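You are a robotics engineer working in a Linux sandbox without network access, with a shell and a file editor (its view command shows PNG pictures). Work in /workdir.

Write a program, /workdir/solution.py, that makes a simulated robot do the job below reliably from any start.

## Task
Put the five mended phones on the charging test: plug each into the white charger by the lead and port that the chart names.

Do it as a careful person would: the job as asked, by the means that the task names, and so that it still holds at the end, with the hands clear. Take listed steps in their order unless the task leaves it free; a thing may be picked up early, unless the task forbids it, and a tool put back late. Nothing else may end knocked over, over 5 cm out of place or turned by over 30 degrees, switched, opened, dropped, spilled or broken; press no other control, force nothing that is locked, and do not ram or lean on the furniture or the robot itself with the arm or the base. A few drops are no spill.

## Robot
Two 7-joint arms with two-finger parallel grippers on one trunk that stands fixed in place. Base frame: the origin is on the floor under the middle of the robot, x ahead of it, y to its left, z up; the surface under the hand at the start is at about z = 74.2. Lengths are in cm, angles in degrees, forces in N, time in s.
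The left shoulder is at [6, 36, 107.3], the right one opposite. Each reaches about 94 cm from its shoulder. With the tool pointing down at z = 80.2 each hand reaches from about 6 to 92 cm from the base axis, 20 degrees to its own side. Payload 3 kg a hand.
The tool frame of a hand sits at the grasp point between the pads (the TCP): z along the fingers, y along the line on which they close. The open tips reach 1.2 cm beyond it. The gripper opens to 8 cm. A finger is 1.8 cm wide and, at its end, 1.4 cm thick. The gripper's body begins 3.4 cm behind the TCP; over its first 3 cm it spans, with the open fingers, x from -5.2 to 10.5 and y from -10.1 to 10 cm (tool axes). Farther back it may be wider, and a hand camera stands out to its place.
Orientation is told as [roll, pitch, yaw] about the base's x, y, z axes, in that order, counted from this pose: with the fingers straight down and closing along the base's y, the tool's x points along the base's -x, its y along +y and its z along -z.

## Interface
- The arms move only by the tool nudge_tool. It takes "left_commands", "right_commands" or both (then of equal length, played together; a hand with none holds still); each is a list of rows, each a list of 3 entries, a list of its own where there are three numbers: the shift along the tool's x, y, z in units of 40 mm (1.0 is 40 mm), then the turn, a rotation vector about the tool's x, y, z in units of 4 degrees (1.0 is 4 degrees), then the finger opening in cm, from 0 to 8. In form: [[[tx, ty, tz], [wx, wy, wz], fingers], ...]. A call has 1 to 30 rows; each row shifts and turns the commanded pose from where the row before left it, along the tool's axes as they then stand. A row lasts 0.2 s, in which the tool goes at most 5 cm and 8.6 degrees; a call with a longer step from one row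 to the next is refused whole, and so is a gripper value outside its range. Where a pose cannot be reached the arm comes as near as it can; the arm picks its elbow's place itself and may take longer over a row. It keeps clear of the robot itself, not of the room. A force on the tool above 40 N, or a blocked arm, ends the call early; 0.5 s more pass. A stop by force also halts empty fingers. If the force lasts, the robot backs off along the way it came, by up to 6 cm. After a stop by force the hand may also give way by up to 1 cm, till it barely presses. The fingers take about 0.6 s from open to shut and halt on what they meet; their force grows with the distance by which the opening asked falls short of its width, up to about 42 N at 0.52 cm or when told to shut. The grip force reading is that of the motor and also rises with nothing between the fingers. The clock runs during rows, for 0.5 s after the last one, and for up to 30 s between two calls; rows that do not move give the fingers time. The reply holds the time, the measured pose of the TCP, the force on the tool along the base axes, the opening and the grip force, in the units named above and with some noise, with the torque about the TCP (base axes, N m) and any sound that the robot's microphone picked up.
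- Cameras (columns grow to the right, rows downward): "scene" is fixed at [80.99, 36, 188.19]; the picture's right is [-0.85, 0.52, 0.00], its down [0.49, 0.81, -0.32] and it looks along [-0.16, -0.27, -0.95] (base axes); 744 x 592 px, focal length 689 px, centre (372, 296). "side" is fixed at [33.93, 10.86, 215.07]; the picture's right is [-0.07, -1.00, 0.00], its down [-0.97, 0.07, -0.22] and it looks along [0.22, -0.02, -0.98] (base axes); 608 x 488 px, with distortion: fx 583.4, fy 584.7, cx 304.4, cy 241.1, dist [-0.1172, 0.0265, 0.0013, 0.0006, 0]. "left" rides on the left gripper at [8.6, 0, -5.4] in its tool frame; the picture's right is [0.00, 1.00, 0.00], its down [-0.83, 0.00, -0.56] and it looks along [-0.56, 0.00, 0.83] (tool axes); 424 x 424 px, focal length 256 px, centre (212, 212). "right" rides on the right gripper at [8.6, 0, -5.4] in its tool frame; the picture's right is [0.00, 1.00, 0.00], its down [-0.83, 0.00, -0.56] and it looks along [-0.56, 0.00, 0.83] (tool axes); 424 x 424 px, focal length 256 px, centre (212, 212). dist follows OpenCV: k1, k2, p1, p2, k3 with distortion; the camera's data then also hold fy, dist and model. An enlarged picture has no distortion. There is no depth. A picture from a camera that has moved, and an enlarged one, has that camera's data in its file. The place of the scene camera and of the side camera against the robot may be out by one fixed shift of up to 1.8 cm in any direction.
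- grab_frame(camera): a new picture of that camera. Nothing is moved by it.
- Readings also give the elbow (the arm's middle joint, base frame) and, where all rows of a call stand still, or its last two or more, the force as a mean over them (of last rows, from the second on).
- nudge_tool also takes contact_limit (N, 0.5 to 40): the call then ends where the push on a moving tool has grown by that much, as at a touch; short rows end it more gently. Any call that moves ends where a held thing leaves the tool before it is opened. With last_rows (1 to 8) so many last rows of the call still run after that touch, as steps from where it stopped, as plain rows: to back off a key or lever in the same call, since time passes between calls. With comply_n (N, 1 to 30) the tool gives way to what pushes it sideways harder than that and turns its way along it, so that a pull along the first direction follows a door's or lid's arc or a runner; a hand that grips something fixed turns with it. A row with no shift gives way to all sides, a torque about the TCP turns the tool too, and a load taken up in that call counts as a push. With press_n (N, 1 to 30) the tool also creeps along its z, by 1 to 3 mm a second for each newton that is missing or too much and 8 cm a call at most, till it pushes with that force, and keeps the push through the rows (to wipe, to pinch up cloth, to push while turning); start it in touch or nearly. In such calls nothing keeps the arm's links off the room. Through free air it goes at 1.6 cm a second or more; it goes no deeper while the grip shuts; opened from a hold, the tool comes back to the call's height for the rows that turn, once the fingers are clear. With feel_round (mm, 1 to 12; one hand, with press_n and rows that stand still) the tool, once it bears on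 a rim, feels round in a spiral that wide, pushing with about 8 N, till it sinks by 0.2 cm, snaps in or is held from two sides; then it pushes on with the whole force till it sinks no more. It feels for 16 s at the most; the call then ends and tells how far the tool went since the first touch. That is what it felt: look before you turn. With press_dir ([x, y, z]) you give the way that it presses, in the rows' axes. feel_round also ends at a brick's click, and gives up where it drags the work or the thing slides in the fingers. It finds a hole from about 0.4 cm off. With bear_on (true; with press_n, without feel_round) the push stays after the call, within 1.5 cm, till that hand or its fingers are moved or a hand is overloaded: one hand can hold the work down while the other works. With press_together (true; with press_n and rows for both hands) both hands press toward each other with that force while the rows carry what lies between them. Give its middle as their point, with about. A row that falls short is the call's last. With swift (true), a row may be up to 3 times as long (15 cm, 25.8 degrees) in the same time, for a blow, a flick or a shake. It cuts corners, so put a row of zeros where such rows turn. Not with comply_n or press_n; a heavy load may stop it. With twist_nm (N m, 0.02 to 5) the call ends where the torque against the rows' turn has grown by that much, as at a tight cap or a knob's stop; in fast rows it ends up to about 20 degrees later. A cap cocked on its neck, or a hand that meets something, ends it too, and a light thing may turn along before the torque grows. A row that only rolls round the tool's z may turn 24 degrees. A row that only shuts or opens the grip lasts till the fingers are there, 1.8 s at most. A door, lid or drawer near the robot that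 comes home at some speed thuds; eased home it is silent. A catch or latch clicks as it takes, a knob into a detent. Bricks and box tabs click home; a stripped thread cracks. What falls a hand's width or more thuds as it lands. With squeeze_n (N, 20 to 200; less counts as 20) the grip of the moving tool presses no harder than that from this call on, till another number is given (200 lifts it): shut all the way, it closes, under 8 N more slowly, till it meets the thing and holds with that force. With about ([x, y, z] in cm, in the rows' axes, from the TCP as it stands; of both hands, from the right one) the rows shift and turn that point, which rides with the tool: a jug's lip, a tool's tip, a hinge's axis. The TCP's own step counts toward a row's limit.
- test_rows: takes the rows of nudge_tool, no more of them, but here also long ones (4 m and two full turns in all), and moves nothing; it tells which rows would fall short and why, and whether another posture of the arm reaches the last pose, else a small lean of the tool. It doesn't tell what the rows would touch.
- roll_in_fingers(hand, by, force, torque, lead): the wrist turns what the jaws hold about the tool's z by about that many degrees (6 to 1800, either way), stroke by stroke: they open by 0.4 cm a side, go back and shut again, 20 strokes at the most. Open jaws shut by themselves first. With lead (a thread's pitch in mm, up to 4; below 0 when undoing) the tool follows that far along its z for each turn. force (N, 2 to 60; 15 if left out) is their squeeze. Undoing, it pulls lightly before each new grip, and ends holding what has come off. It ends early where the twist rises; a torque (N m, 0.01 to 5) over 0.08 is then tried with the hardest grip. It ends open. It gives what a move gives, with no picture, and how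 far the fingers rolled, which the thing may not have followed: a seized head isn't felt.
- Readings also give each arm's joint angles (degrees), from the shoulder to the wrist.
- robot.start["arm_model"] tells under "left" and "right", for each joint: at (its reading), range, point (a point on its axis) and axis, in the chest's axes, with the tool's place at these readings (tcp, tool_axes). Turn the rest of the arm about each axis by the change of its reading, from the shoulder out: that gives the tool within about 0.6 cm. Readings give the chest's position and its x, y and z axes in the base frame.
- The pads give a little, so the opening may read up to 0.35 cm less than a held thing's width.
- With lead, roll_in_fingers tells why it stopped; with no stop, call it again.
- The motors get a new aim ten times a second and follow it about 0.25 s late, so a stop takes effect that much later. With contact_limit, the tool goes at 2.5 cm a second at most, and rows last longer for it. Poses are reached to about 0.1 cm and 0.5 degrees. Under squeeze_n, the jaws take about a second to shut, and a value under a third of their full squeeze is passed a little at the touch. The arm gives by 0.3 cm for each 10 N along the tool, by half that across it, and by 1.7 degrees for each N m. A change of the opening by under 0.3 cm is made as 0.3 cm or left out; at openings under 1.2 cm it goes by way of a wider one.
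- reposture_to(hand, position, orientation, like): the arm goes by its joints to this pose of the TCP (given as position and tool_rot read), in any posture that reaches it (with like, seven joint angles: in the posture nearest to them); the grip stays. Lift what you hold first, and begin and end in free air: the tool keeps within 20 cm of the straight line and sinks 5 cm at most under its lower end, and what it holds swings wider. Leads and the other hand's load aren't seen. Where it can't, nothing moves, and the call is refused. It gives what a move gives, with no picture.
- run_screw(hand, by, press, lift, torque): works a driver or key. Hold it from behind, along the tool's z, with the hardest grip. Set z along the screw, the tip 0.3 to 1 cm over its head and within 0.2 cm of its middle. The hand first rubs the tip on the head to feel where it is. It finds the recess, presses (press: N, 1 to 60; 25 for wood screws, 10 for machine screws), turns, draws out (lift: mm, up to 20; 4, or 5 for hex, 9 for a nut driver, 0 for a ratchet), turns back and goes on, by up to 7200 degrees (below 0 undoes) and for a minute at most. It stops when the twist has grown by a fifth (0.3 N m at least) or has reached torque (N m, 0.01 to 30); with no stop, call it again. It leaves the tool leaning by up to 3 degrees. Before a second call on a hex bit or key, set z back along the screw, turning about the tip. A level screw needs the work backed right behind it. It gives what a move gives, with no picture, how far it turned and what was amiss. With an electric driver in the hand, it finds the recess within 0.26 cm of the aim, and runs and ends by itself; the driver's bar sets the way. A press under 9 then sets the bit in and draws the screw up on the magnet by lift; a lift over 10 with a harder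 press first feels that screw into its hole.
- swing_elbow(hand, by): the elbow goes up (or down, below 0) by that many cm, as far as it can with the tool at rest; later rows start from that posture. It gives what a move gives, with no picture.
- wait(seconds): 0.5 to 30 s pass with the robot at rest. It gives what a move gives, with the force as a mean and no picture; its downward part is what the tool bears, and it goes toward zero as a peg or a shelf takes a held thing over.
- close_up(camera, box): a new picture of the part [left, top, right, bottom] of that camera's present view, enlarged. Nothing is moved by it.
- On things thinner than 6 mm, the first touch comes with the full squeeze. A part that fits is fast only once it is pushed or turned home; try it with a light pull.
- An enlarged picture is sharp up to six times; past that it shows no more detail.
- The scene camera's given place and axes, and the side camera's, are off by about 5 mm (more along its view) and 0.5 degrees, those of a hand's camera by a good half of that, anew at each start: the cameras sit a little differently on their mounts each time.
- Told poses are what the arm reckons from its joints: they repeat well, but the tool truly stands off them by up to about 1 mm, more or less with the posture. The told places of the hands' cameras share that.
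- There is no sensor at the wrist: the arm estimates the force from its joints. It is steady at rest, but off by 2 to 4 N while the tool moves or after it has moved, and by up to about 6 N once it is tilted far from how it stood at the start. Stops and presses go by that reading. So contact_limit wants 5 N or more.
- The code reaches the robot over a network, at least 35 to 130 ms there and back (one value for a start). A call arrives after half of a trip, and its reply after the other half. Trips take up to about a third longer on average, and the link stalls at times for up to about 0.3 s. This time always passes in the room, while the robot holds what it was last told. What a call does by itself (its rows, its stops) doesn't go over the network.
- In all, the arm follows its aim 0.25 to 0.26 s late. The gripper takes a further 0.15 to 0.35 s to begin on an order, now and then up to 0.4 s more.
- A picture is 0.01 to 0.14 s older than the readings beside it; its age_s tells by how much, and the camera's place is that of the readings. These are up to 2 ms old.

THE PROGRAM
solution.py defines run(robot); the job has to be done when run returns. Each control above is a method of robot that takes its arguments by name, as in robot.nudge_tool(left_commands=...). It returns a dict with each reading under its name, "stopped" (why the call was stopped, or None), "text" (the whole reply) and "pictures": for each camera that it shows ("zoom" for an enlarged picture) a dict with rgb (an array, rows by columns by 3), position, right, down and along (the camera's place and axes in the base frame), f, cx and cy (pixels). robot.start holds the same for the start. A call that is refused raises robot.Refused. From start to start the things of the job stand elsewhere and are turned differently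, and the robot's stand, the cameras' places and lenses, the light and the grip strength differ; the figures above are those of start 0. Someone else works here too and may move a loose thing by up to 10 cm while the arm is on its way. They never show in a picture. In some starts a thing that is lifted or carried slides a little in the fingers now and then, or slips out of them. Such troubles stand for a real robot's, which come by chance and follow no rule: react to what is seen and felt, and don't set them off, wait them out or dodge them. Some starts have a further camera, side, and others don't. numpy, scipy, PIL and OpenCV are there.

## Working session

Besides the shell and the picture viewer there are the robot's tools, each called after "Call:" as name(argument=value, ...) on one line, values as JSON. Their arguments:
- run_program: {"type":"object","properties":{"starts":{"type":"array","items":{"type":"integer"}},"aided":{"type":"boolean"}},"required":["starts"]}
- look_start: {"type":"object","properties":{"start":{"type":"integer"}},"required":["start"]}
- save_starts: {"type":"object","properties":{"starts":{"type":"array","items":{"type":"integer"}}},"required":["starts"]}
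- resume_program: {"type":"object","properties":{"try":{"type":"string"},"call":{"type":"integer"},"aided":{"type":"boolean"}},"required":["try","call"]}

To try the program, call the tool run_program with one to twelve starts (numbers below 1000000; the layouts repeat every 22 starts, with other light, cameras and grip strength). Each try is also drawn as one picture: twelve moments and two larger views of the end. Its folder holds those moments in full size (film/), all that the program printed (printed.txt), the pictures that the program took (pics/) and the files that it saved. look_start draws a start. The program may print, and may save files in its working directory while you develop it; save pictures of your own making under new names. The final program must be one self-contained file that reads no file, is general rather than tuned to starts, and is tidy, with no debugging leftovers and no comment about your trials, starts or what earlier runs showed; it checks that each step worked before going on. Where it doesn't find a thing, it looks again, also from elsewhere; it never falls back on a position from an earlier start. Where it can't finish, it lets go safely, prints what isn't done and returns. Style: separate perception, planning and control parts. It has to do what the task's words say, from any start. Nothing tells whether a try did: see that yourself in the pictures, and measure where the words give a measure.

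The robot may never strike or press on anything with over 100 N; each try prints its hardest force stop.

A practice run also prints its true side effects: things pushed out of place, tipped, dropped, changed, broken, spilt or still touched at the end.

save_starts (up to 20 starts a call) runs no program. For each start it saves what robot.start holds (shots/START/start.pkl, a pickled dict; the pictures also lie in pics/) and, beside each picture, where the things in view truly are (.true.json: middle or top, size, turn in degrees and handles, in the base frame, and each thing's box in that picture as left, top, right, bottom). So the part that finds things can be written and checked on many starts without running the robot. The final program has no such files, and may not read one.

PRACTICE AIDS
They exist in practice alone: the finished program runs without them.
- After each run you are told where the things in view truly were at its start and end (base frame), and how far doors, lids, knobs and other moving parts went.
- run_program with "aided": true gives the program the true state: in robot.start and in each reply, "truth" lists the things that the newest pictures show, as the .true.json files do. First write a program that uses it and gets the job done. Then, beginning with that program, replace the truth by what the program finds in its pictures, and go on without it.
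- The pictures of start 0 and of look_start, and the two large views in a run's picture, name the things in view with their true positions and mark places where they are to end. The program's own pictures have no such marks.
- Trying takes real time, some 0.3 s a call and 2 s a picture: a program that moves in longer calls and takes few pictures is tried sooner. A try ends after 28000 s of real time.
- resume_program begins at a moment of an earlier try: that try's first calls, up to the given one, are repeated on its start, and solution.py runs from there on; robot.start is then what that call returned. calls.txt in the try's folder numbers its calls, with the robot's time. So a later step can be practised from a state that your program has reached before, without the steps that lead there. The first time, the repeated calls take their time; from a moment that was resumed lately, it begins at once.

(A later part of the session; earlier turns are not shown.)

```bash
cd /workdir && cat src/a_head.py src/f_plan.py
```

```text
"""Plug the five mended phones into the test charger as the chart says.

The program reads the chart, puts the large plug of every lead into its port of the
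charger and then the other plug into its phone, and checks all ten at the end.  A plug
that the hand cannot get at is first laid somewhere better.

Lengths are in cm, angles in degrees, and places are in the base frame.
"""
import re
from dataclasses import dataclass, field, replace
from functools import cached_property
from itertools import combinations, product

import cv2
import numpy as np
from scipy import optimize
from scipy.spatial import cKDTree
from scipy.spatial.transform import Rotation

HANDS = ("left", "right")
LEADS = 5

# Sizes of the equipment.
MAT_Z = 74.2
MAT_THICKNESS = 0.2
CORD_THICKNESS = 0.35
CORD_LENGTH = 30.0
CORD_STEP = 0.5
STRAIN_RELIEF = 1.0
PHONE_TOP = MAT_Z + 6.3
CHARGER_TOP = MAT_Z + 4.1
PHONE_THICKNESS = 0.9

# Outlines, measured from the phones' front ends: far side, near side, half the length.
RACK = (-16.0, 0.2, 19.6)
CHARGER = (1.4, 5.7, 9.3)
CHARGER_FEET = (2.0, 5.0, 11.7)
MAT_EDGE = 22.0
LEFT_WALL = 55.0


@dataclass(frozen=True)
class PlugKind:
    """The moulded body of a plug, the metal that stands out of it, the push it takes (N), and its ports."""
    name: str
    length: float
    width: float
    height: float
    metal: float
    push: float
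    port_z: float
    ports: tuple

    @property
    def shapes(self):
        """How such a plug may lie: flat, and on its edge too if it is narrow."""
        on_edge = replace(self, width=self.height, height=self.width)
        return (self, on_edge) if self.width < 2 * self.height else (self,)


LARGE = PlugKind("large", 2.4, 1.6, 0.8, 0.9, 24.0, MAT_Z + 2.2, ((1.32, 0.56),))
SMALL = PlugKind("small", 2.1, 1.2, 0.7, 0.65, 21.0, MAT_Z + 5.85, ((0.82, 0.29), (0.95, 0.355)))
KINDS = (LARGE, SMALL)


def other_end(kind):
    return SMALL if kind is LARGE else LARGE


class Trouble(Exception):
    """A step did not work out."""


def heading_vector(heading):
    """The level unit vector, or vectors, with that heading."""
    angle = np.radians(heading)
    return np.stack([np.cos(angle), np.sin(angle)], axis=-1)


def heading_of(vector):
    return float(np.degrees(np.arctan2(vector[1], vector[0])))


def wrap(angle):
    return (angle + 180.0) % 360.0 - 180.0


def ramp(value, low, high):
    """Rises from 0 at low to 1 at high."""
    return np.clip((value - low) / (high - low), 0, 1)


def lift(xy, z):
    """Points of the plane, put at a height."""
    xy = np.asarray(xy, float)[..., :2]
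    return np.concatenate([xy, np.broadcast_to(z, xy.shape[:-1])[..., None]], axis=-1)


def placed(local, xy, heading):
    """Level (ahead, left) offsets, set down at places with headings: places by offsets by 2."""
    ahead, left = (heading_vector(heading + turn)[..., None, :] for turn in (0, 90))
    return np.asarray(xy)[..., None, :2] + local[:, :1] * ahead + local[:, 1:2] * left


def tool_axes(pitch, yaw, roll=0.0):
    """The tool's x, y and z, as columns; the roll is about the level line that the yaw points along."""
    turn = Rotation.from_euler("yxz", [pitch, roll, yaw], degrees=True)
    return turn.as_matrix() @ np.diag([-1.0, 1.0, -1.0])


def grid(*ranges):
    """All combinations of the given values, one to a row."""
    return np.stack(np.meshgrid(*ranges, indexing="ij"), axis=-1).reshape(-1, len(ranges))


def span(half, step):
    count = int(round(half / step))
    return np.arange(-count, count + 1) * step


def distances(points, others):
    """How far each point is from the nearest of the others; endless if there are none."""
    return cKDTree(others).query(points)[0]


def climb(score, start, stages):
    """Search ever finer grids round the best point; a stage lists (half, step) per axis."""
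    best, value = np.asarray(start, float), -np.inf
    for stage in stages:
        trials = best + grid(*(span(half, step) for half, step in stage))
        values = score(trials)
        best, value = trials[np.argmax(values)], float(np.max(values))
    return best, value


# ========================================================================== planning

GRASP_PITCH = -15.0
CORD_OPENING = 1.4
FINGER_THICKNESS = 1.45
STAGE = 5.0
STANDOFF = 2.6
TRAVEL_Z = PHONE_TOP + 5.0
CLEAR_Z = PHONE_TOP + 14.0
HANGING_Z = MAT_Z + CORD_LENGTH + 4.5


@dataclass(frozen=True)
class Pose:
    """A pose of the TCP; a negative pitch tilts the fingers the way that the yaw points."""
    position: np.ndarray
    pitch: float
    yaw: float
    roll: float = 0.0

    @property
    def axes(self):
        return tool_axes(self.pitch, self.yaw, self.roll)

    @property
    def along(self):
        pitch = np.radians(self.pitch)
        return lift(-np.sin(pitch) * heading_vector(self.yaw), -np.cos(pitch))

    def shifted(self, shift):
        return replace(self, position=self.position + shift)

    def moved(self, ahead=0.0, left=0.0, up=0.0):
        """Shifted level along and across its own yaw, and upward."""
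        return self.shifted(lift(ahead * heading_vector(self.yaw) + left * heading_vector(self.yaw + 90), up))

    def toward(self, heading, distance):
        return self.shifted(lift(distance * heading_vector(heading), 0))

    def at(self, z):
        return replace(self, position=lift(self.position, z))


REST = {"left": Pose(np.array([32.0, 37.0, 138.0]), 0.0, 0.0),
        "right": Pose(np.array([32.0, -45.0, 138.0]), 0.0, 0.0)}
READY = {"left": Pose(np.array([35.0, 30.0, 102.0]), 0.0, 0.0),
         "right": Pose(np.array([35.0, -36.0, 102.0]), 0.0, 0.0)}


def touch_height(pitch):
    """How far above a surface the TCP is when the finger tips touch it."""
    return 1.2 * np.cos(np.radians(pitch)) + 0.9 * abs(np.sin(np.radians(pitch)))


def hold_of(kind):
    """Where the middle of a plug's body lies from the TCP, ahead and up, when held to plug in."""
    return 1.62 - kind.length / 2, kind.height / 2 - touch_height(GRASP_PITCH) - 0.06


def plug_grasp(kind, middle, heading):
    """The pose that holds a level plug, whose body has that middle, for plugging in."""
    ahead, up = hold_of(kind)
    return Pose(np.asarray(middle), GRASP_PITCH, heading).moved(-ahead, up=-up)


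def seated_grasp(kind, port, heading):
    return plug_grasp(kind, port, heading).moved(-kind.length / 2)


@dataclass(frozen=True)
class Hold:
    """How a plug sits in the fingers: its middle in the tool's frame, and the pitch and roll that level it."""
    kind: PlugKind
    middle: np.ndarray
    pitch: float
    roll: float

    def tip(self, pose):
        """Where the end of its metal is with the hand at a pose."""
        ahead = tool_axes(self.pitch, 0.0, self.roll)[0]
        return pose.position + pose.axes @ (self.middle + (self.kind.length / 2 + self.kind.metal) * ahead)

    def pointing(self, tip, heading):
        """The pose in which it lies level with that heading, and the end of its metal is at tip."""
        pose = Pose(tip, self.pitch, heading, self.roll)
        return pose.shifted(tip - self.tip(pose))


@dataclass(frozen=True)
class Grip:
    """How the hand stands to what it takes: its pitch, its turn, and how far back the TCP is."""
    pitch: float
    turn: float
    back: float

    def pose(self, xy, heading):
        return Pose(lift(xy, MAT_Z + touch_height(self.pitch)), self.pitch, heading + self.turn).moved(-self.back)


CARRYING_GRIPS = [Grip(pitch, turn, -1.2 * np.sin(np.radians(pitch)))
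                  for turn in (0.0, 180.0) for pitch in (GRASP_PITCH, 0.0)]


def plugging_grip(kind):
    return Grip(GRASP_PITCH, 0.0, hold_of(kind)[0])


class Linkage:
    """The joints of one arm. Postures are rows of seven angles, and many are worked at once."""

    def __init__(self, model, chest):
        self.zero, self.stops, self.lines = (np.array(model[name], float) for name in ("at", "range", "axis"))
        self.points, self.tcp = (np.add(model[name], chest) for name in ("point", "tcp"))
        self.tool = np.transpose(model["tool_axes"])

    def place(self, postures):
        """The points and the axes of the joints, the TCP, and the tool's axes."""
        turn, shift = np.tile(np.eye(3), (len(postures), 1, 1)), 0
        points, lines = [], []
        for point, line, angles in zip(self.points, self.lines, (postures - self.zero).T):
            points.append(turn @ point + shift)
            lines.append(turn @ line)
            turn = turn @ Rotation.from_rotvec(np.outer(angles, line), degrees=True).as_matrix()
            shift = points[-1] - turn @ point
        return np.stack(points, axis=1), np.stack(lines, axis=1), turn @ self.tcp + shift, turn @ self.tool

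    def follow(self, postures, path):
        """The postures at each pose of a path; like the robot, it moves the joints as little as it can."""
        trail = [postures]
        for pose in path:
            points, lines, tcp, tool = self.place(trail[-1])
            rates = np.concatenate([np.cross(lines, tcp[:, None] - points) / 100, lines], axis=2)
            turn = Rotation.from_matrix(pose.axes @ tool.transpose(0, 2, 1)).as_rotvec()
            miss = np.hstack([(pose.position - tcp) / 100, turn])[..., None]
            steps = rates @ np.linalg.solve(rates.transpose(0, 2, 1) @ rates + 1e-4 * np.eye(6), miss)
            trail.append(trail[-1] + np.clip(np.degrees(steps[..., 0]), -20, 20))
        return np.array(trail)

    def elbows(self, trail):
        return self.place(trail.reshape(-1, 7))[0][:, 3].reshape(*trail.shape[:-1], 3)

    def slack(self, trail):
        """How many degrees the joint that is nearest to a stop has left."""
        return np.minimum(trail - self.stops[:, 0], self.stops[:, 1] - trail).min(axis=-1)


class Reach:
    """What each arm can get to, with its wrist's turn between the stops and its elbow off the wall."""

    UPPER_ARM, FOREARM, WRIST_OFFSET, HAND, ELBOW_RADIUS = 32.65, 39.25, 8.8, 20.7, 12.5

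    def __init__(self, start):
        self.arms = {hand: Linkage(start["arm_model"][hand], start["chest position"]) for hand in HANDS}
        self.shoulders = {hand: arm.points[0] for hand, arm in self.arms.items()}
        self.senses = {hand: np.sign(arm.lines[[0, 2, 6], 2]) for hand, arm in self.arms.items()}
        self.stops = {hand: self.senses[hand][2] * arm.stops[6] for hand, arm in self.arms.items()}
        self.wall = self.shoulders["left"][1] + 18

    def wrist(self, hand, pose):
        return pose.position - self.HAND * pose.along - self.shoulders[hand]

    def elbow_room(self, hand, pose):
        """How far the elbow, which leans back when the hand is high and near, keeps from the left wall."""
        ahead, left, up = np.moveaxis(self.wrist(hand, pose), -1, 0)
        level = np.hypot(ahead, left)
        stretch = np.hypot(level - self.WRIST_OFFSET, up)
        cosine = (stretch ** 2 + self.UPPER_ARM ** 2 - self.FOREARM ** 2) / (2 * self.UPPER_ARM * stretch)
        lean = self.UPPER_ARM * np.cos(np.arcsin(up / stretch) + np.arccos(np.clip(cosine, -1, 1)))
        return self.wall - self.ELBOW_RADIUS - self.shoulders[hand][1] - lean * np.clip(2 * left / level, -1, 1)

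    def twist(self, hand, pose):
        """How far the wrist is turned from the middle of its range, and the yaw of that middle."""
        wrist = self.wrist(hand, pose)
        middle = np.degrees(np.arctan2(wrist[..., 1], wrist[..., 0])) + self.stops[hand].mean()
        return wrap(pose.yaw - middle), middle

    def yaw(self, hand, pose):
        """The pose's yaw, counted so that the wrist passes no stop between any two of them."""
        return sum(self.twist(hand, pose))

    def margin(self, hand, pose):
        """Room to spare in cm, with 4 degrees at the wrist counted as one; below 0 out of reach."""
        wrist, along = self.wrist(hand, pose), pose.along
        depth = np.sum(wrist * along, axis=-1)
        across = np.linalg.norm(wrist - depth[..., None] * along, axis=-1)
        turn = np.ptp(self.stops[hand]) / 2 - np.abs(self.twist(hand, pose)[0])
        resting = REST[HANDS[1 - HANDS.index(hand)]].position
        apart = np.linalg.norm(self.shoulders[hand] + wrist - resting, axis=-1)
        slack = self.UPPER_ARM + self.FOREARM - np.hypot(depth, across - self.WRIST_OFFSET)
        return np.minimum.reduce([slack, turn / 4, apart - 30, self.elbow_room(hand, pose) + 2])

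    def path(self, hand, poses, stride):
        """The way from the first pose through the others, a stride at a time."""
        corners = np.array([[*pose.position, pose.pitch, self.yaw(hand, pose), pose.roll] for pose in poses])
        path = []
        for start, end in zip(corners, corners[1:]):
            count = max(np.linalg.norm((end - start)[:3]) / stride, np.linalg.norm((end - start)[3:]) / 7.5, 1)
            path += [Pose(point[:3], *point[3:]) for point in np.linspace(start, end, int(np.ceil(count)) + 1)[1:]]
        return path

    def trail(self, hand, postures, poses):
        return self.arms[hand].follow(np.atleast_2d(postures), self.path(hand, poses, 3.0))

    def wall_room(self, hand, trail):
        """How far the elbow keeps from the wall all along each trail of postures."""
        return self.wall - self.ELBOW_RADIUS - self.arms[hand].elbows(trail)[..., 1].max(axis=0)

    def strain(self, hand, trail):
        """How near each trail of postures comes to the wall and to the joints' stops; 0 if it keeps well off."""
        slack = self.arms[hand].slack(trail).min(axis=0)
        return 2 * np.maximum(4 - self.wall_room(hand, trail), 0) + np.maximum(12 - slack, 0) / 3

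    def best_posture(self, hand, now, poses):
        """The posture to take up at the first pose, coming from the present one, to go on through the others."""
        arm, bearing = self.arms[hand], heading_of(self.wrist(hand, poses[0]))
        turns = [(bearing - swivel, swivel, self.yaw(hand, poses[0]) - bearing) for swivel in span(100, 10)]
        seeds = np.tile([0, 10, 0, 100, 0, 70, 0.0], (len(turns), 1))
        seeds[:, [0, 2, 6]] = self.senses[hand] * turns
        postures = arm.follow(seeds, poses[:1] * 20)[-1]
        trail = self.trail(hand, postures, poses)
        cost = self.strain(hand, trail) + 0.7 * self.strain(hand, np.linspace(now, postures, 12)[1:])
        cost += 0.01 * np.linalg.norm(postures - now, axis=1) + 0.02 * np.abs(trail[..., 2]).mean(axis=0)
        cost += 9 * np.linalg.norm(arm.place(postures)[2] - poses[0].position, axis=1)
        return postures[np.argmin(cost - 0.25 * arm.elbows(trail)[..., 2].mean(axis=0))]

    def best_hand(self, pose, liked=None):
        return max(HANDS, key=lambda hand: min(self.margin(hand, pose), 6) + (hand == liked))


def box_points(xs, ys, zs):
    return grid(*(np.linspace(a, b, int(abs(b - a) / 1.5) + 2) for a, b in (xs, ys, zs)))


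HAND_POINTS = np.vstack([
    box_points((-0.9, 0.9), (-2.7, 2.7), (1.2, 0)),
    box_points((-1.3, 1.3), (-3.9, 3.9), (-1.5, -3.4)),
    box_points((-1.9, 1.9), (-10.2, 10.2), (-3.4, -4.5)),
< truncated lines 373-451 >
...elf.grip.pose(self.xy, self.heading)

    def dearer(self, extra, **changes):
        return replace(self, cost=self.cost + extra, **changes)

    def route(self, start, station):
        """The poses from the table to above the goal, or toward the port.

        A lead that is to be laid out is lifted till it hangs free. A plug that hangs from its
        cord is taken beyond the goal, so that it lands first and is drawn straight.
        """
        height = 6.5 + min(self.by_cord, 3) if self.goal else 9.0
        from_under_rack = np.clip(8 - station.local(start.position)[0], 0, 4)
        poses = [start.toward(station.heading, -from_under_rack).moved(up=height)]
        if self.way:
            top, middle = self.way
            poses += [poses[0].at(top.position[2] + 4), top.moved(up=4), top, middle]
        if self.goal:
            beyond = self.goal.toward(self.goal.yaw - self.grip.turn, min(self.by_cord, 8))
            poses.append(beyond.moved(up=2 + 1.5 * self.by_cord if self.way else height))
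        elif self.kind is SMALL:
            aside = np.mean([station.local(place)[1] for place in (self.lead.port(SMALL, station), self.xy)])
            poses.append(Pose(lift(station.place(15, 0.7 * aside), MAT_Z + 16), GRASP_PITCH, station.heading))
        return poses

    def course(self, station):
        """All that the hand goes through, from the grasp to above where it lets go."""
        end = self.goal or seated_grasp(self.kind, self.lead.port(self.kind, station), station.heading)
        return [self.grasp, *self.route(self.grasp, station), end, end.at(CLEAR_Z)]


def cheapest(steps):
    return min(filter(None, steps), key=lambda step: step.cost, default=None)


class Planner:
    """Chooses the next step, and steers round what has gone wrong before.

    Leads that lie on top, or before the charger, come first. A finished lead hangs in a loop
    that a hand could catch in, so all small plugs are laid clear of the loops before the first.
    """

    EASY = 8.0
    HOPELESS = 99.0

    def __init__(self, reach):
        self.reach = reach
        self.tried, self.failed, self.upended = [], [], []

    def choose(self, scene, station, leads, kind, busy_hand):
        """The best step for the loose plugs of one kind, or None."""
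        self.scene, self.station, self.leads, self.busy_hand = scene, station, leads, busy_hand
        self.boxes = obstacles(station, leads)
        self.loops = loop_boxes(station, [lead for lead in leads if SMALL in lead.plugged])
        loose = [lead for lead in leads if kind not in lead.plugged]
        self.curls = {lead: np.sign(scene.bend(lead, kind) + 40 * lead.curl(station)) or 1 for lead in loose}
        direct = {lead: self.plug_ins(lead, kind) for lead in loose}
        astray = [lead for lead in loose if not any(self.is_in_place(step) for step in direct[lead])]
        steps = []
        for lead in loose:
            rank, burden = self.rank(lead, kind), scene.burden(lead, kind)
            if lead in astray or cheapest(direct[lead]).cost > self.EASY:
                steps += [step.dearer(rank + 5 * burden) for step in self.shifts(lead, kind)]
            too_soon = any(other is not lead for other in astray)
            extra = rank + 5 * burden if kind is LARGE else 18 * burden + 35 * too_soon
            steps += [step.dearer(extra) for step in direct[lead]]
        return cheapest(map(self.with_lane, steps))

    def note(self, step, badly_placed):
        self.tried.append((step.lead, step.kind, step.goal is None))
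        if badly_placed:
            self.failed.append(step.xy)
        elif step.goal and self.is_kinked(step.lead, step.kind):
            self.upended.append((step.lead, step.goal.position[:2]))

    def unkinking(self, step):
        """The step that lays a plug, found on its edge, far off, where its cord takes another shape; or None."""
        self.upended.append((step.lead, step.xy))
        return self.with_goal(replace(step, way=()), *self.spots(step.lead, step.kind))

    def is_kinked(self, lead, kind):
        """Whether a plug that was felt to be on its edge looks so still; its cord is then taken at the kink."""
        plug = self.scene.plugs.get((lead, kind))
        return (plug is None or plug.on_edge) and any(owner is lead for owner, _ in self.upended)

    def is_in_place(self, step):
        return step.kind is LARGE or self.beyond_loops(step.xy) > 0

    def beyond_loops(self, xy):
        out, aside = np.moveaxis(self.station.local(xy), -1, 0)
        return np.hypot(out - 5, 0.85 * aside) - 17.5

    def rank(self, lead, kind):
        """What it costs to leave the leads before the charger lying, and to take this one."""
        away = distances(self.station.place(15.0, 0.0), self.scene.cords[lead, kind][:, :2])
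        return 18 * ramp(away, 3, 16) if kind is LARGE else 0

    def priced(self, step):
        tries = self.tried.count((step.lead, step.kind, step.goal is None))
        failures = sum(np.linalg.norm(xy - step.xy) < (3.0 if step.by_cord else 1.5) for xy in self.failed)
        in_loop = not hand_fits(self.station, self.loops, step.grasp)
        swap = step.hand != self.busy_hand
        return step.dearer(3 * tries + 12 * failures + in_loop * (10 if step.goal else 3) + 0.4 * swap)

    def seated(self, lead, kind):
        return seated_grasp(kind, lead.port(kind, self.station), self.station.heading)

    def kinks(self, lead, hand, start, end, turn=0.0):
        """Whether the wrist must turn a small plug the wrong way round, which leaves a kink in its cord."""
        most = self.station.heading + turn - 90 * self.curls[lead]
        natural = wrap(end.yaw - most) - wrap(start.yaw - most)
        return np.abs(self.reach.yaw(hand, end) - self.reach.yaw(hand, start) - natural) > 180

    def plugging_hands(self, lead, kind):
        margins = {hand: self.reach.margin(hand, self.seated(lead, kind)) for hand in HANDS}
        return [hand for hand in HANDS if margins[hand] >= min(2.5, max(margins.values()))]

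    def allowed(self, hand, pose):
        return (min(self.reach.margin(hand, pose), self.reach.margin(hand, pose.moved(up=8))) > 1
                and hand_fits(self.station, self.boxes, pose))

    def plug_grasps(self, lead, kind, hands, grips):
        plug = self.scene.plugs.get((lead, kind))
        if plug is None:
            return []
        room = finger_room(self.scene, lead, plug.xy, plug.heading, kind.width, kind.width + 0.8)
        cost = crowding(room) + 10 * ramp(plug.score, 0.7, 0.5) + 30 * self.is_kinked(lead, kind)
        steps = [Step(cost, lead, kind, hand, grip, plug.xy, plug.heading) for hand, grip in product(hands, grips)]
        return [step for step in steps if self.allowed(step.hand, step.grasp)]

    def cord_grasps(self, lead, kind):
        cord, steps = self.scene.cords[lead, kind], []
        best = self.scene.kink(lead, kind) if self.is_kinked(lead, kind) else 0
        for index in range(2, len(cord) - 2, 2):
            piece, xy, length = cord[index - 2:index + 3], cord[index, :2], cord[index, 4]
            if 1.9 < length < 22 and piece[:, 3].min() > 0.25:
                heading = heading_of(heading_vector(piece[:, 2]).sum(axis=0))
                room = finger_room(self.scene, lead, xy, heading, CORD_THICKNESS, CORD_OPENING)
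                at_mat_edge = -1.5 < self.station.local(xy)[0] - MAT_EDGE < 2.3
                cost = 2 + 0.7 * abs(length - best) + crowding(room) + 10 * at_mat_edge
                steps += [Step(cost, lead, kind, hand, grip, xy, heading, length)
                          for hand, grip in product(HANDS, CARRYING_GRIPS)]
        return [step for step in steps if self.allowed(step.hand, step.grasp)]

    def plug_ins(self, lead, kind):
        steps = self.plug_grasps(lead, kind, self.plugging_hands(lead, kind), [plugging_grip(kind)])
        seated = self.seated(lead, kind)
        return [self.priced(step).dearer(4 * (kind is SMALL and self.kinks(lead, step.hand, step.grasp, seated)))
                for step in steps]

    def shifts(self, lead, kind):
        spots, cost = self.spots(lead, kind)
        steps = self.plug_grasps(lead, kind, HANDS, CARRYING_GRIPS) + self.cord_grasps(lead, kind)
        return [self.priced(step) for step in (self.with_goal(step, spots, cost) for step in steps) if step]

    def spot_cost(self, lead, kind, xy, heading):
        """How poor each place and heading would be for taking that plug up again."""
        body = placed(grid(span(2, 1), np.zeros(1)), xy, heading)
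        twin = self.scene.plugs.get((lead, SMALL)) if kind is LARGE else None
        around = [self.scene.others(lead), *(twin.ahead(distance) for distance in span(3, 1) if twin)]
        room = distances(body, np.vstack(around)).min(axis=1)
        grasp, seated = plugging_grip(kind).pose(xy, heading), self.seated(lead, kind)
        awkward = np.min([6 * ramp(self.reach.margin(hand, grasp), 8, 2)
                          + 4 * (kind is SMALL) * self.kinks(lead, hand, grasp, seated)
                          for hand in self.plugging_hands(lead, kind)], axis=0)
        out, aside = self.station.local(xy).T
        cost = 14 * ramp(room, 3.4, 0.8) + 4 * ramp(room, 7, 3.4) + awkward
        if kind is SMALL:
            phone = self.station.local(lead.port(SMALL, self.station))[1]
            cost += 12 * ramp(self.beyond_loops(xy), 5, 1) + 0.15 * np.abs(aside - 1.4 * phone)
        return cost + self.HOPELESS * ((out > 38) | (out < 11) | (np.abs(aside) > 31))

    def covering(self, lead, *corners):
        """How much it would hinder if this lead's cord lay along each line through the corners."""
        line = np.concatenate([np.linspace(a, b, 12, axis=1) for a, b in zip(corners, corners[1:])], axis=1)
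        plugs = [plug.xy for (owner, _), plug in self.scene.plugs.items() if owner is not lead]
        waiting = [self.scene.clutter[other] for other in self.leads if other is not lead and not other.plugged]
        passing, crossing = (distances(line, np.vstack([np.empty((0, 2)), *points])).min(axis=1)
                             for points in (plugs, waiting))
        return 9 * ramp(passing, 5, 2) + 3 * ramp(crossing, 2.5, 1)

    def lanes(self, lead, tail, inward, legs):
        """The ways that a cord could lie with its own bend, from where it leaves its large plug.

        Gives the heading toward that plug and the place of the bend, the heading toward the bend
        and the place of the small plug, and how much each way hinders.
        """
        swing, bend, leg = grid(span(70, 7), np.arange(20.0, 131, 10), legs).T
        first = inward + swing
        second = first + self.curls[lead] * bend
        apex = tail - leg[:, None] * heading_vector(first)
        spot = apex - (leg[:, None] + 2) * heading_vector(second)
        cost = self.covering(lead, np.broadcast_to(tail, apex.shape), apex, spot)
        cost += np.abs(swing) / 25 + np.abs(bend - 85) / 25 + (max(legs) - leg) / 2
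        return first, apex, second, spot, cost + self.HOPELESS * (self.station.local(spot)[:, 0] > 42)

    def spots(self, lead, kind):
        """Rows of (x, y, heading) where a plug could be laid, and how poor each is."""
        station, scene = self.station, self.scene
        if kind is LARGE:
            out, aside, turn = grid(np.arange(14.0, 38, 1.5), span(30, 1.5), span(80, 40)).T
            xy, heading = station.place(out, aside), station.heading + turn
            cost = 0.3 * np.abs(out - 15) + 0.05 * np.abs(aside) + np.abs(turn) / 30
        else:
            legs = CORD_LENGTH / 2 - np.array([1, 3, 6])
            _, _, heading, xy, cost = self.lanes(lead, lead.anchor(LARGE, station)[:2], station.heading, legs)
            heading = heading + 180
        cost += self.spot_cost(lead, kind, xy, heading)
        if (lead, kind) in scene.plugs:
            cost += 6 * ramp(np.linalg.norm(xy - scene.plugs[lead, kind].xy, axis=1), 4, 2)
        for owner, place in self.upended:
            cost += 20 * (owner is lead) * ramp(np.linalg.norm(xy - place, axis=1), 16, 4)
        return np.column_stack([xy, heading]), cost

    def with_goal(self, step, spots, cost):
        """The step that lays what is grasped down so that the plug comes to the best spot."""
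        kind, heading = step.kind, spots[:, 2]
        behind = step.by_cord + STRAIN_RELIEF + kind.length / 2 if step.by_cord else 0
        xy = spots[:, :2] - behind * heading_vector(heading)
        goals = step.grip.pose(xy, heading)
        turn = np.abs(self.reach.yaw(step.hand, goals) - self.reach.yaw(step.hand, step.grasp))
        cost = cost + 0.006 * turn + 6 * (turn > 200) + step.grip.turn / 360
        cost += self.HOPELESS * ((self.reach.margin(step.hand, goals) < 3) | (self.station.local(xy)[:, 0] > 40))
        if kind is SMALL:
            cost += 25 * self.kinks(step.lead, step.hand, step.grasp, goals, step.grip.turn)
        if other_end(kind) in step.lead.plugged:
            bend = xy - (3 if step.by_cord else 5) * heading_vector(heading)
            stretch = np.linalg.norm(bend - step.lead.anchor(other_end(kind), self.station)[:2], axis=1)
            cost += self.HOPELESS * (stretch + step.by_cord > CORD_LENGTH - 5.5)
        for index in np.argsort(cost)[:min(np.sum(cost < self.HOPELESS), 40)]:
            goal = step.grip.pose(xy[index], heading[index])
            if hand_fits(self.station, self.boxes + self.loops, goal):
                return step.dearer(self.EASY + cost[index], goal=goal)
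        return None

    def with_lane(self, step):
        """The step with a way down that lays the hanging lead out, its small plug in the open."""
        lead, turn = step.lead, step.grip.turn
        if lead.plugged:
            return step
        dragged = step.dearer(15)
        if step.by_cord > 4.5 or self.reach.margin(step.hand, step.grasp.at(HANGING_Z + 5.5)) < 1.5:
            return dragged
        end = step.goal or self.seated(lead, LARGE).moved(-STAGE)
        tail = end.toward(end.yaw - turn, -2.6 + STAGE * (step.goal is None)).position[:2]
        inward, apex, landing, spot, cost = self.lanes(lead, tail, end.yaw - turn, [CORD_LENGTH / 2])
        cost += self.spot_cost(lead, SMALL, spot, landing + 180) * (0.3 if step.goal else 1)
        top = Pose(lift(spot + 3.5 * heading_vector(landing), HANGING_Z + 1.5), end.pitch, landing + turn)
        middle = Pose(lift(apex, (HANGING_Z + end.position[2]) / 2), end.pitch, (landing + inward) / 2 + turn)
        for pose in (top.moved(up=4), top, middle):
            unwound = np.abs(self.reach.yaw(step.hand, pose) - self.reach.yaw(step.hand, end)) > 180
            cost += self.HOPELESS * (unwound | (self.reach.margin(step.hand, pose) < 1.5))
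        best = np.argmin(cost)
        if cost[best] >= self.HOPELESS:
            return dragged
        way = tuple(Pose(pose.position[best], pose.pitch, pose.yaw[best]) for pose in (top, middle))
        return step.dearer(0.5 * min(cost[best], 28), way=way)
```

```bash
cd /workdir && sed -n 232,322p src/f_plan.py
```

```text
HAND_POINTS = np.vstack([
    box_points((-0.9, 0.9), (-2.7, 2.7), (1.2, 0)),
    box_points((-1.3, 1.3), (-3.9, 3.9), (-1.5, -3.4)),
    box_points((-1.9, 1.9), (-10.2, 10.2), (-3.4, -4.5)),
    box_points((-3.2, 3.2), (-10.2, 10.2), (-5.5, -7)),
    box_points((-5.2, -2.5), (-1.7, 1.7), (-3.8, -6.5)),
    box_points((6.8, 11.8), (-2.2, 2.2), (-3.8, -6.5)),
    grid(np.array([-9, 9]), np.array([-9, 9]), np.array([-21])),
])


def obstacles(station, leads):
    """The boxes that the hand must not meet, with the rack's feet, the chart, the wall and the next bench."""
    boxes = fixed_boxes(station, leads)
    boxes += [(*RACK[:2], -RACK[2] - 2, RACK[2] + 2, MAT_Z + 0.8), (-99, RACK[0] + 3, -99, 99, 150),
              (-99, 99, LEFT_WALL - 3, 99, 150), (-99, 23, -99, -38, MAT_Z + 3.5)]
    for out, aside in station.local([phone.front for phone in station.phones]):
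        boxes.append((0, out, aside - 3.2, aside + 3.2, PHONE_TOP))
    return boxes


def loop_boxes(station, leads):
    """The boxes in which the cords of these leads hang once both of their ends are plugged in."""
    boxes = []
    for lead in leads:
        right, left = sorted(station.local(lead.port(kind, station))[1] for kind in KINDS)
        spread = max(1, 4 - (left - right) / 2)
        boxes += [(0, near, right - spread, left + spread, MAT_Z + height)
                  for near, height in ((9, 6.3), (13, 4.8), (21, 2.8))]
    return boxes


def hand_fits(station, boxes, pose):
    points = pose.position + HAND_POINTS @ pose.axes.T
    tops = np.reshape(boxes, (-1, 5))[:, -1]
    return np.all((station.gaps(boxes, points) > 0.6) | (points[:, 2:] > tops + 0.35))


def widest_opening(station, leads, pose):
    """How far fingers that are down at the table can open without meeting what is fixed on it."""
    room = station.gaps(fixed_boxes(station, leads), pose.position).min()
    return float(np.clip(2 * (room - FINGER_THICKNESS - 0.7), 3.4, 7.5))


def grounded(station, pose, opening):
    """A pose made for the mat, lowered to the table if the open fingers are beyond the mat's edge."""
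    half = opening / 2 + FINGER_THICKNESS
    tips = placed(grid(span(1.2, 1.2), span(half, half)), pose.position, np.float64(pose.yaw))
    return pose.moved(up=-MAT_THICKNESS * (station.local(tips)[:, 0].min() > MAT_EDGE))


def finger_room(scene, lead, xy, heading, width, opening):
    """How far the cords and plugs round a grasp keep from the patch that the fingers sweep."""
    axes = np.column_stack([heading_vector(heading), heading_vector(heading + 90)])
    own, others = (np.abs((points - xy) @ axes) for points in (scene.clutter[lead], scene.others(lead)))
    points = np.vstack([own[own[:, 1] > width / 2 + 0.65], others])
    return np.max(points - (1.0, opening / 2 + FINGER_THICKNESS), axis=1).min(initial=9)


def crowding(room):
    return 28 * ramp(room, 0.1, -0.4) + 2 * ramp(room, 1.0, 0.1)


@dataclass
class Step:
    """Take a lead at xy and plug it in, or lay it down at goal.

    by_cord is how far behind the plug it is taken; way has the poses that lay the rest of it.
    """
    cost: float
    lead: Lead
    kind: PlugKind
    hand: str
    grip: Grip
    xy: np.ndarray
    heading: float
    by_cord: float = 0.0
    goal: Pose = None
    way: tuple = ()

    @property
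    def grasp(self):
        return self.grip.pose(self.xy, self.heading)

    def dearer(self, extra, **changes):
        return replace(self, cost=self.cost + extra, **changes)

    def route(self, start, station):
        """The poses from the table to above the goal, or toward the port.
```

```bash
cd /workdir && cat src/g_control.py | sed -n 1,330p
```

```text
# =========================================================================== control

class Arms:
    """Moves the hands; one works while the other rests.

    Each move ends a little off its aim, by chance. scatter is the part of the last miss that is
    put down to this, and that the next move therefore does not make up for.
    """

    def __init__(self, robot):
        self.robot, self.state = robot, robot.start
        self.reach = Reach(robot.start)
        self.fingers = {hand: 8.0 for hand in HANDS}
        self.hand = HANDS[0]
        self.heard = set()
        self.scatter = np.zeros(3)

    def reading(self, name):
        return self.state[f"{self.hand}_{name}"]

    def pose(self):
        pitch, roll, yaw = Rotation.from_euler("xyz", self.reading("tool_rot"), True).as_euler("yxz", True)
        return Pose(np.array(self.reading("position"), float), pitch, yaw, roll)

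    def still(self, count):
        return [[[0, 0, 0], [0, 0, 0], self.fingers[self.hand]]] * count

    def rows(self, targets, stride):
        """Rows that lead from the present pose through the targets, a stride at a time."""
        start = self.pose().shifted(-self.scatter)
        path = [start, *self.reach.path(self.hand, [start, *targets], stride)]
        rows = []
        for before, after in zip(path, path[1:]):
            shift = (after.position - before.position) @ before.axes
            turn = Rotation.from_matrix(before.axes.T @ after.axes).as_rotvec(degrees=True)
            rows.append([(shift / 4).tolist(), (turn / 4).tolist(), self.fingers[self.hand]])
        return rows

    def play(self, rows, **options):
        """Play rows on the working hand; gives why they were stopped, or None."""
        self.scatter = np.zeros(3)
        for first in range(0, len(rows), 30):
            self.state = self.robot.nudge_tool(**{f"{self.hand}_commands": rows[first:first + 30]}, **options)
            self.heard.update(*(re.findall(r"\w+", line) for line in re.findall("heard:.*", self.state["text"])))
            if self.state["stopped"]:
                return self.state["stopped"]
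        return None

    def reposture(self, target, onward):
        """Go to a pose by the joints, in the best posture for what follows; gives whether that could be done."""
        posture = self.reach.best_posture(self.hand, self.reading("joint angles"), [target, *onward])
        turn = Rotation.from_euler("yxz", [target.pitch, target.roll, target.yaw], True).as_euler("xyz", True)
        try:
            self.state = self.robot.reposture_to(hand=self.hand, position=target.position.tolist(),
                                                 orientation=turn.tolist(), like=posture.tolist())
        except self.robot.Refused:
            return False
        self.scatter = np.zeros(3)
        return True

    def foresee(self, targets):
        """The postures that the arm would pass on its way through the targets."""
        return self.reach.trail(self.hand, self.reading("joint angles"), [self.pose(), *targets])

    def meets_wall(self, targets):
        trail = self.foresee(targets)
        return self.reach.wall_room(self.hand, trail)[0] < min(self.reach.wall_room(self.hand, trail[:1])[0] - 0.3, 0)

    def go(self, *targets, stride=4.0, **options):
        if self.meets_wall(targets) and self.pose().position[2] > CLEAR_Z - 5:
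            self.reposture(self.pose(), targets)
        if self.meets_wall(targets):
            raise Trouble("the elbow would meet the wall")
        stopped = self.play(self.rows(targets, stride) + self.still(1), **options)
        if stopped:
            raise Trouble(f"a move was stopped: {stopped}")
        miss = self.pose().position - targets[-1].position
        if np.linalg.norm(miss) > 0.7 or abs(wrap(self.pose().yaw - targets[-1].yaw)) > 4:
            raise Trouble("the hand fell short of a pose")
        self.scatter = np.clip(0.65 * miss, -0.06, 0.06)

    def ease_to(self, target, stride, force):
        """Go toward a pose, but not against more than that force; gives whether nothing stopped it."""
        return not self.play(self.rows([target], stride) + self.still(1), contact_limit=force)

    def travel(self, target, onward=()):
        """Go to a pose above everything on the table, in a posture that suits the poses to follow."""
        way = [pose.at(max(pose.position[2], TRAVEL_Z)) for pose in (self.pose(), target)]
        if self.is_resting() or self.reach.strain(self.hand, self.foresee([*way, target, *onward]))[0] > 0:
            self.swing_to(target.at(max(target.position[2], CLEAR_Z)), [target, *onward])
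            way = []
        self.go(*way, target)

    def swing_to(self, target, onward=()):
        """Go to a high pose by the joints if the arm can."""
        if self.pose().position[2] < CLEAR_Z - 0.5:
            self.go(self.pose().at(CLEAR_Z))
        if not self.reposture(target, onward):
            self.go(target)

    def is_resting(self):
        return np.linalg.norm(self.pose().position - REST[self.hand].position) < 1

    def rest(self):
        if not self.is_resting():
            self.swing_to(REST[self.hand])

    def use(self, hand):
        if hand != self.hand:
            self.rest()
            self.hand = hand

    def grip(self, opening):
        """Open or shut the fingers at rest; gives the opening that they come to."""
        self.fingers[self.hand] = opening
        self.play(self.still(4))
        return self.reading("opening")

    def sink(self, target):
        """Go gently down to a pose; gives how far above it the hand was held up."""
        for _ in range(3):
            before = self.pose().position[2]
            if self.ease_to(target, 0.09, 7) or not target.position[2] + 0.1 < self.pose().position[2] < before - 0.08:
                break
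        return self.pose().position[2] - target.position[2]

    def push(self, target, force):
        """Go slowly toward a pose till that force is met, and ease off; gives how far short it stays."""
        stride = max(np.linalg.norm(target.position - self.pose().position) / 28, 0.06)
        if self.ease_to(target, stride, force):
            strain = (self.pose().position - target.position) @ self.pose().axes
            self.play([[(strain / 4).tolist(), [0, 0, 0], self.fingers[self.hand]], *self.still(1)])
        return (target.position - self.pose().position)[:2] @ heading_vector(target.yaw)


class Eyes:
    """Takes pictures with the working hand's camera, corrected for its mount and its colour cast."""

    def __init__(self, arms):
        self.arms, self.robot = arms, arms.robot
        self.lenses = {hand: View.of(arms.robot.start["pictures"][hand]) for hand in HANDS}
        self.places = {hand: CAMERA_PLACE for hand in HANDS}
        self.whites = {hand: np.ones(3) for hand in HANDS}

    def take(self, box=None):
        hand = self.arms.hand
        if box is None:
            view = View.of(self.robot.grab_frame(camera=hand)["pictures"][hand])
        else:
            view = View.of(self.robot.close_up(camera=hand, box=[int(edge) for edge in box])["pictures"]["zoom"])
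        position = self.arms.pose().position + self.places[hand] @ CAMERA_AXES.T @ view.axes
        return replace(view, rgb=(view.rgb / self.whites[hand]).astype(np.float32), position=position)

    def calibrate(self, opening):
        hand, size = self.arms.hand, len(self.lenses[self.arms.hand].rgb)
        self.whites[hand] = self.whites[hand] * white_of(self.take().rgb)
        self.places[hand] = find_camera_place(self.take(np.array([1, 2, 3, 4]) * size / 4), opening)

    def detailed(self, parts):
        """The whole view, put together from parts by parts enlarged pictures."""
        whole = self.take()
        side = -(-len(whole.rgb) // parts)
        starts = np.round(np.linspace(0, len(whole.rgb) - side, parts))
        return View.joined(whole, [self.take([x, y, x + side, y + side]) for y, x in grid(starts, starts)])

    def close(self, point, radius):
        """An enlarged picture of what lies within a radius of a point."""
        pose, lens = self.arms.pose(), self.lenses[self.arms.hand]
        local = (point - pose.position) @ pose.axes
        middle = in_tool_frame(lens, self.places[self.arms.hand]).pixels(local)
        half = int(np.clip(radius * lens.focal / np.linalg.norm(local - CAMERA_PLACE), 36, 200))
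        x, y = np.clip(middle, half, len(lens.rgb) - half).astype(int)
        return self.take([x - half, y - half, x + half, y + half])

    def held(self, kind):
        """An enlarged picture of the plug between the fingers, in the tool's frame."""
        ahead, up = hold_of(kind)
        view = self.close(self.arms.pose().moved(ahead, up=up).position, 1.9)
        return in_tool_frame(view, self.places[self.arms.hand])


def first_that_works(attempt, options):
    """The result of the first option that gives no trouble."""
    trouble = Trouble("there is no way to try")
    for option in options:
        try:
            return attempt(option)
        except Trouble as error:
            trouble = error
    raise trouble


class Job:
    """The whole job, step by step."""

    ROUNDS = 60
    SNAG = 8.0
    LOOSE = 0.3
    AIMS = (((0, 0), (0, 0.14), (-0.13, -0.07), (0.13, -0.07)),
            ((0, 0), (0, -0.14), (-0.13, 0.07), (0.13, 0.07)),
            ((0, 0), (-0.2, 0), (0.2, 0), (0, 0.24)))

    def __init__(self, robot):
        self.arms = Arms(robot)
        self.eyes = Eyes(self.arms)
        self.reach = self.arms.reach
        self.planner = Planner(self.reach)
        self.station, self.leads = None, []
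        self.trail = []
        self.port_missed = False

    # Looking round

    def look_from(self, pose, parts, fingers):
        self.arms.use(self.reach.best_hand(pose, self.arms.hand))
        self.arms.swing_to(pose)
        self.arms.grip(fingers)
        return self.eyes.detailed(parts)

    def over_station(self, out, aside, height, pitch):
        return Pose(lift(self.station.place(out, aside), MAT_Z + height), pitch, self.station.heading)

    def calibrate(self, hand):
        def attempt(option):
            opening, pitch = option
            self.arms.travel(replace(READY[hand], pitch=pitch))
            self.eyes.calibrate(self.arms.grip(opening))

        self.arms.use(hand)
        first_that_works(attempt, [(3.6, 10.0), (2.4, 25.0), (3.0, -10.0)])

    def find_phones(self):
        places = [(52, 6, 112), (45, 0, 112), (58, 12, 110), (50, -10, 114), (50, 22, 114), (38, 6, 116)]
        poses = [Pose(np.array(place, float), -5.0, 0.0) for place in places]
        return first_that_works(lambda pose: find_station(self.look_from(pose, 2, 8.0)), poses)

    def read_orders(self):
        def attempt(places):
            near, far = (self.over_station(*place) for place in places)
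            glyphs, sockets = find_charger_numbers(self.look_from(near, 2, 8.0), self.station)
            return match_chart(read_chart(self.look_from(far, 2, 8.0)), self.station, glyphs, sockets)

        charger = [(12, 0, 22, 0), (15, 4, 26, 0), (10, -4, 20, -5)]
        chart = [(15, 0, 30, -35), (13, 6, 30, -38), (13, -6, 30, -38), (20, 0, 34, -32)]
        return first_that_works(attempt, zip(charger * 4, chart * 3))

    def next_step(self, kind):
        """Look the table over, from elsewhere too while a plug is missing, and choose a step."""
        options = []
        for out, aside in ((19.5, 0), (21, 17), (21, -17), (33, 0)):
            view = self.look_from(self.over_station(out, aside, 37, 22), 3, 0.0)
            scene = Scene(view, self.station, self.leads)
            step = self.planner.choose(scene, self.station, self.leads, kind, self.arms.hand)
            missing = sum(kind not in lead.plugged and (lead, kind) not in scene.plugs for lead in self.leads)
            if step and not missing:
                return step
            options.append(step and step.dearer(30 * missing))
        return cheapest(options)

    # Taking and laying down

    def aim(self, step):
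        """Look closely at what is to be grasped, and give the pose that grasps it."""
        hovers = [replace(step.grasp.moved(2, up=10), pitch=0.0), step.grasp.moved(up=10)]
        hover = next((pose for pose in hovers if self.reach.margin(step.hand, pose) > 1), hovers[-1])
        self.arms.travel(hover, step.course(self.station))
        tinted = Tinted(self.eyes.close(lift(step.xy, MAT_Z + 0.4), 4.5), step.lead.colour)
        if step.by_cord:
            xy, heading, score = fit_cord(tinted, step.xy, step.heading)
        else:
            plug = fit_loose_plug(tinted, step.kind, step.xy, step.heading)
            xy, heading, score = plug.xy, plug.heading, plug.score
        if score < 0.4:
            raise Trouble("the lead is not where it was seen")
        return step.grip.pose(xy, heading)

    def take(self, step):
        arms = self.arms
        arms.use(step.hand)
        arms.fingers[step.hand] = CORD_OPENING if step.by_cord else step.kind.width + 0.8
        grasp = grounded(self.station, self.aim(step), arms.fingers[step.hand])
        arms.go(grasp.at(TRAVEL_Z - 1), grasp.moved(up=3))
        arms.go(grasp.moved(up=0.9), stride=0.7, contact_limit=10)
        if arms.sink(grasp.moved(up=0.03 if step.by_cord else 0.07)) > 0.17:
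            raise Trouble("something lies under the fingers")
        arms.grip(0.0)

    def is_on_edge(self, step):
        return not step.by_cord and -0.25 < self.arms.reading("opening") - step.kind.height < 0.15

    def check_hold(self, step):
        """A plug that is only to be laid elsewhere may be held by its flat sides too."""
        least, most = (step.kind.height if step.goal else step.kind.width) - 0.3, step.kind.width + 0.1
        if step.by_cord:
            least, most = 0.05, CORD_THICKNESS - 0.02
        if not least < self.arms.reading("opening") < most:
            raise Trouble(f"the fingers do not hold the lead properly: {self.arms.reading('opening')} cm")

    def carry(self, step, pose):
        """Take what is held to a pose, minding for snags."""
        self.arms.go(pose, stride=0.9, contact_limit=self.SNAG)
        self.check_hold(step)

    def haul(self, step):
        """Lift what was taken and bring it along the step's route, remembering the way back."""
        self.check_hold(step)
        self.trail = [self.arms.pose()]
        for pose in step.route(self.trail[0], self.station):
            self.carry(step, pose)
            self.trail.append(pose)

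    def lay_down(self, pose):
        self.arms.ease_to(pose.moved(up=0.6), 0.5, self.SNAG)
        self.arms.ease_to(pose.moved(up=0.12), 0.12, self.SNAG)
        self.release(0.9, widest_opening(self.station, self.leads, pose))

    def release(self, rise, wide=4.4):
        """Open a little, rise clear, and open wide so that no cord stays on top of a pad."""
        arms, self.trail = self.arms, []
        arms.grip(max(arms.reading("opening") + 0.75, CORD_OPENING))
        up, right = rise * heading_vector(arms.pose().roll)
        arms.ease_to(arms.pose().moved(0, -right, up), 1.0, 15)
        arms.grip(wide)

    # Plugging in

    def find_port(self, step):
        """See the port from beside it and from the stage before it, and the plug on the way there."""
        kind, heading = step.kind, self.station.heading
        near = step.lead.port(kind, self.station)
```

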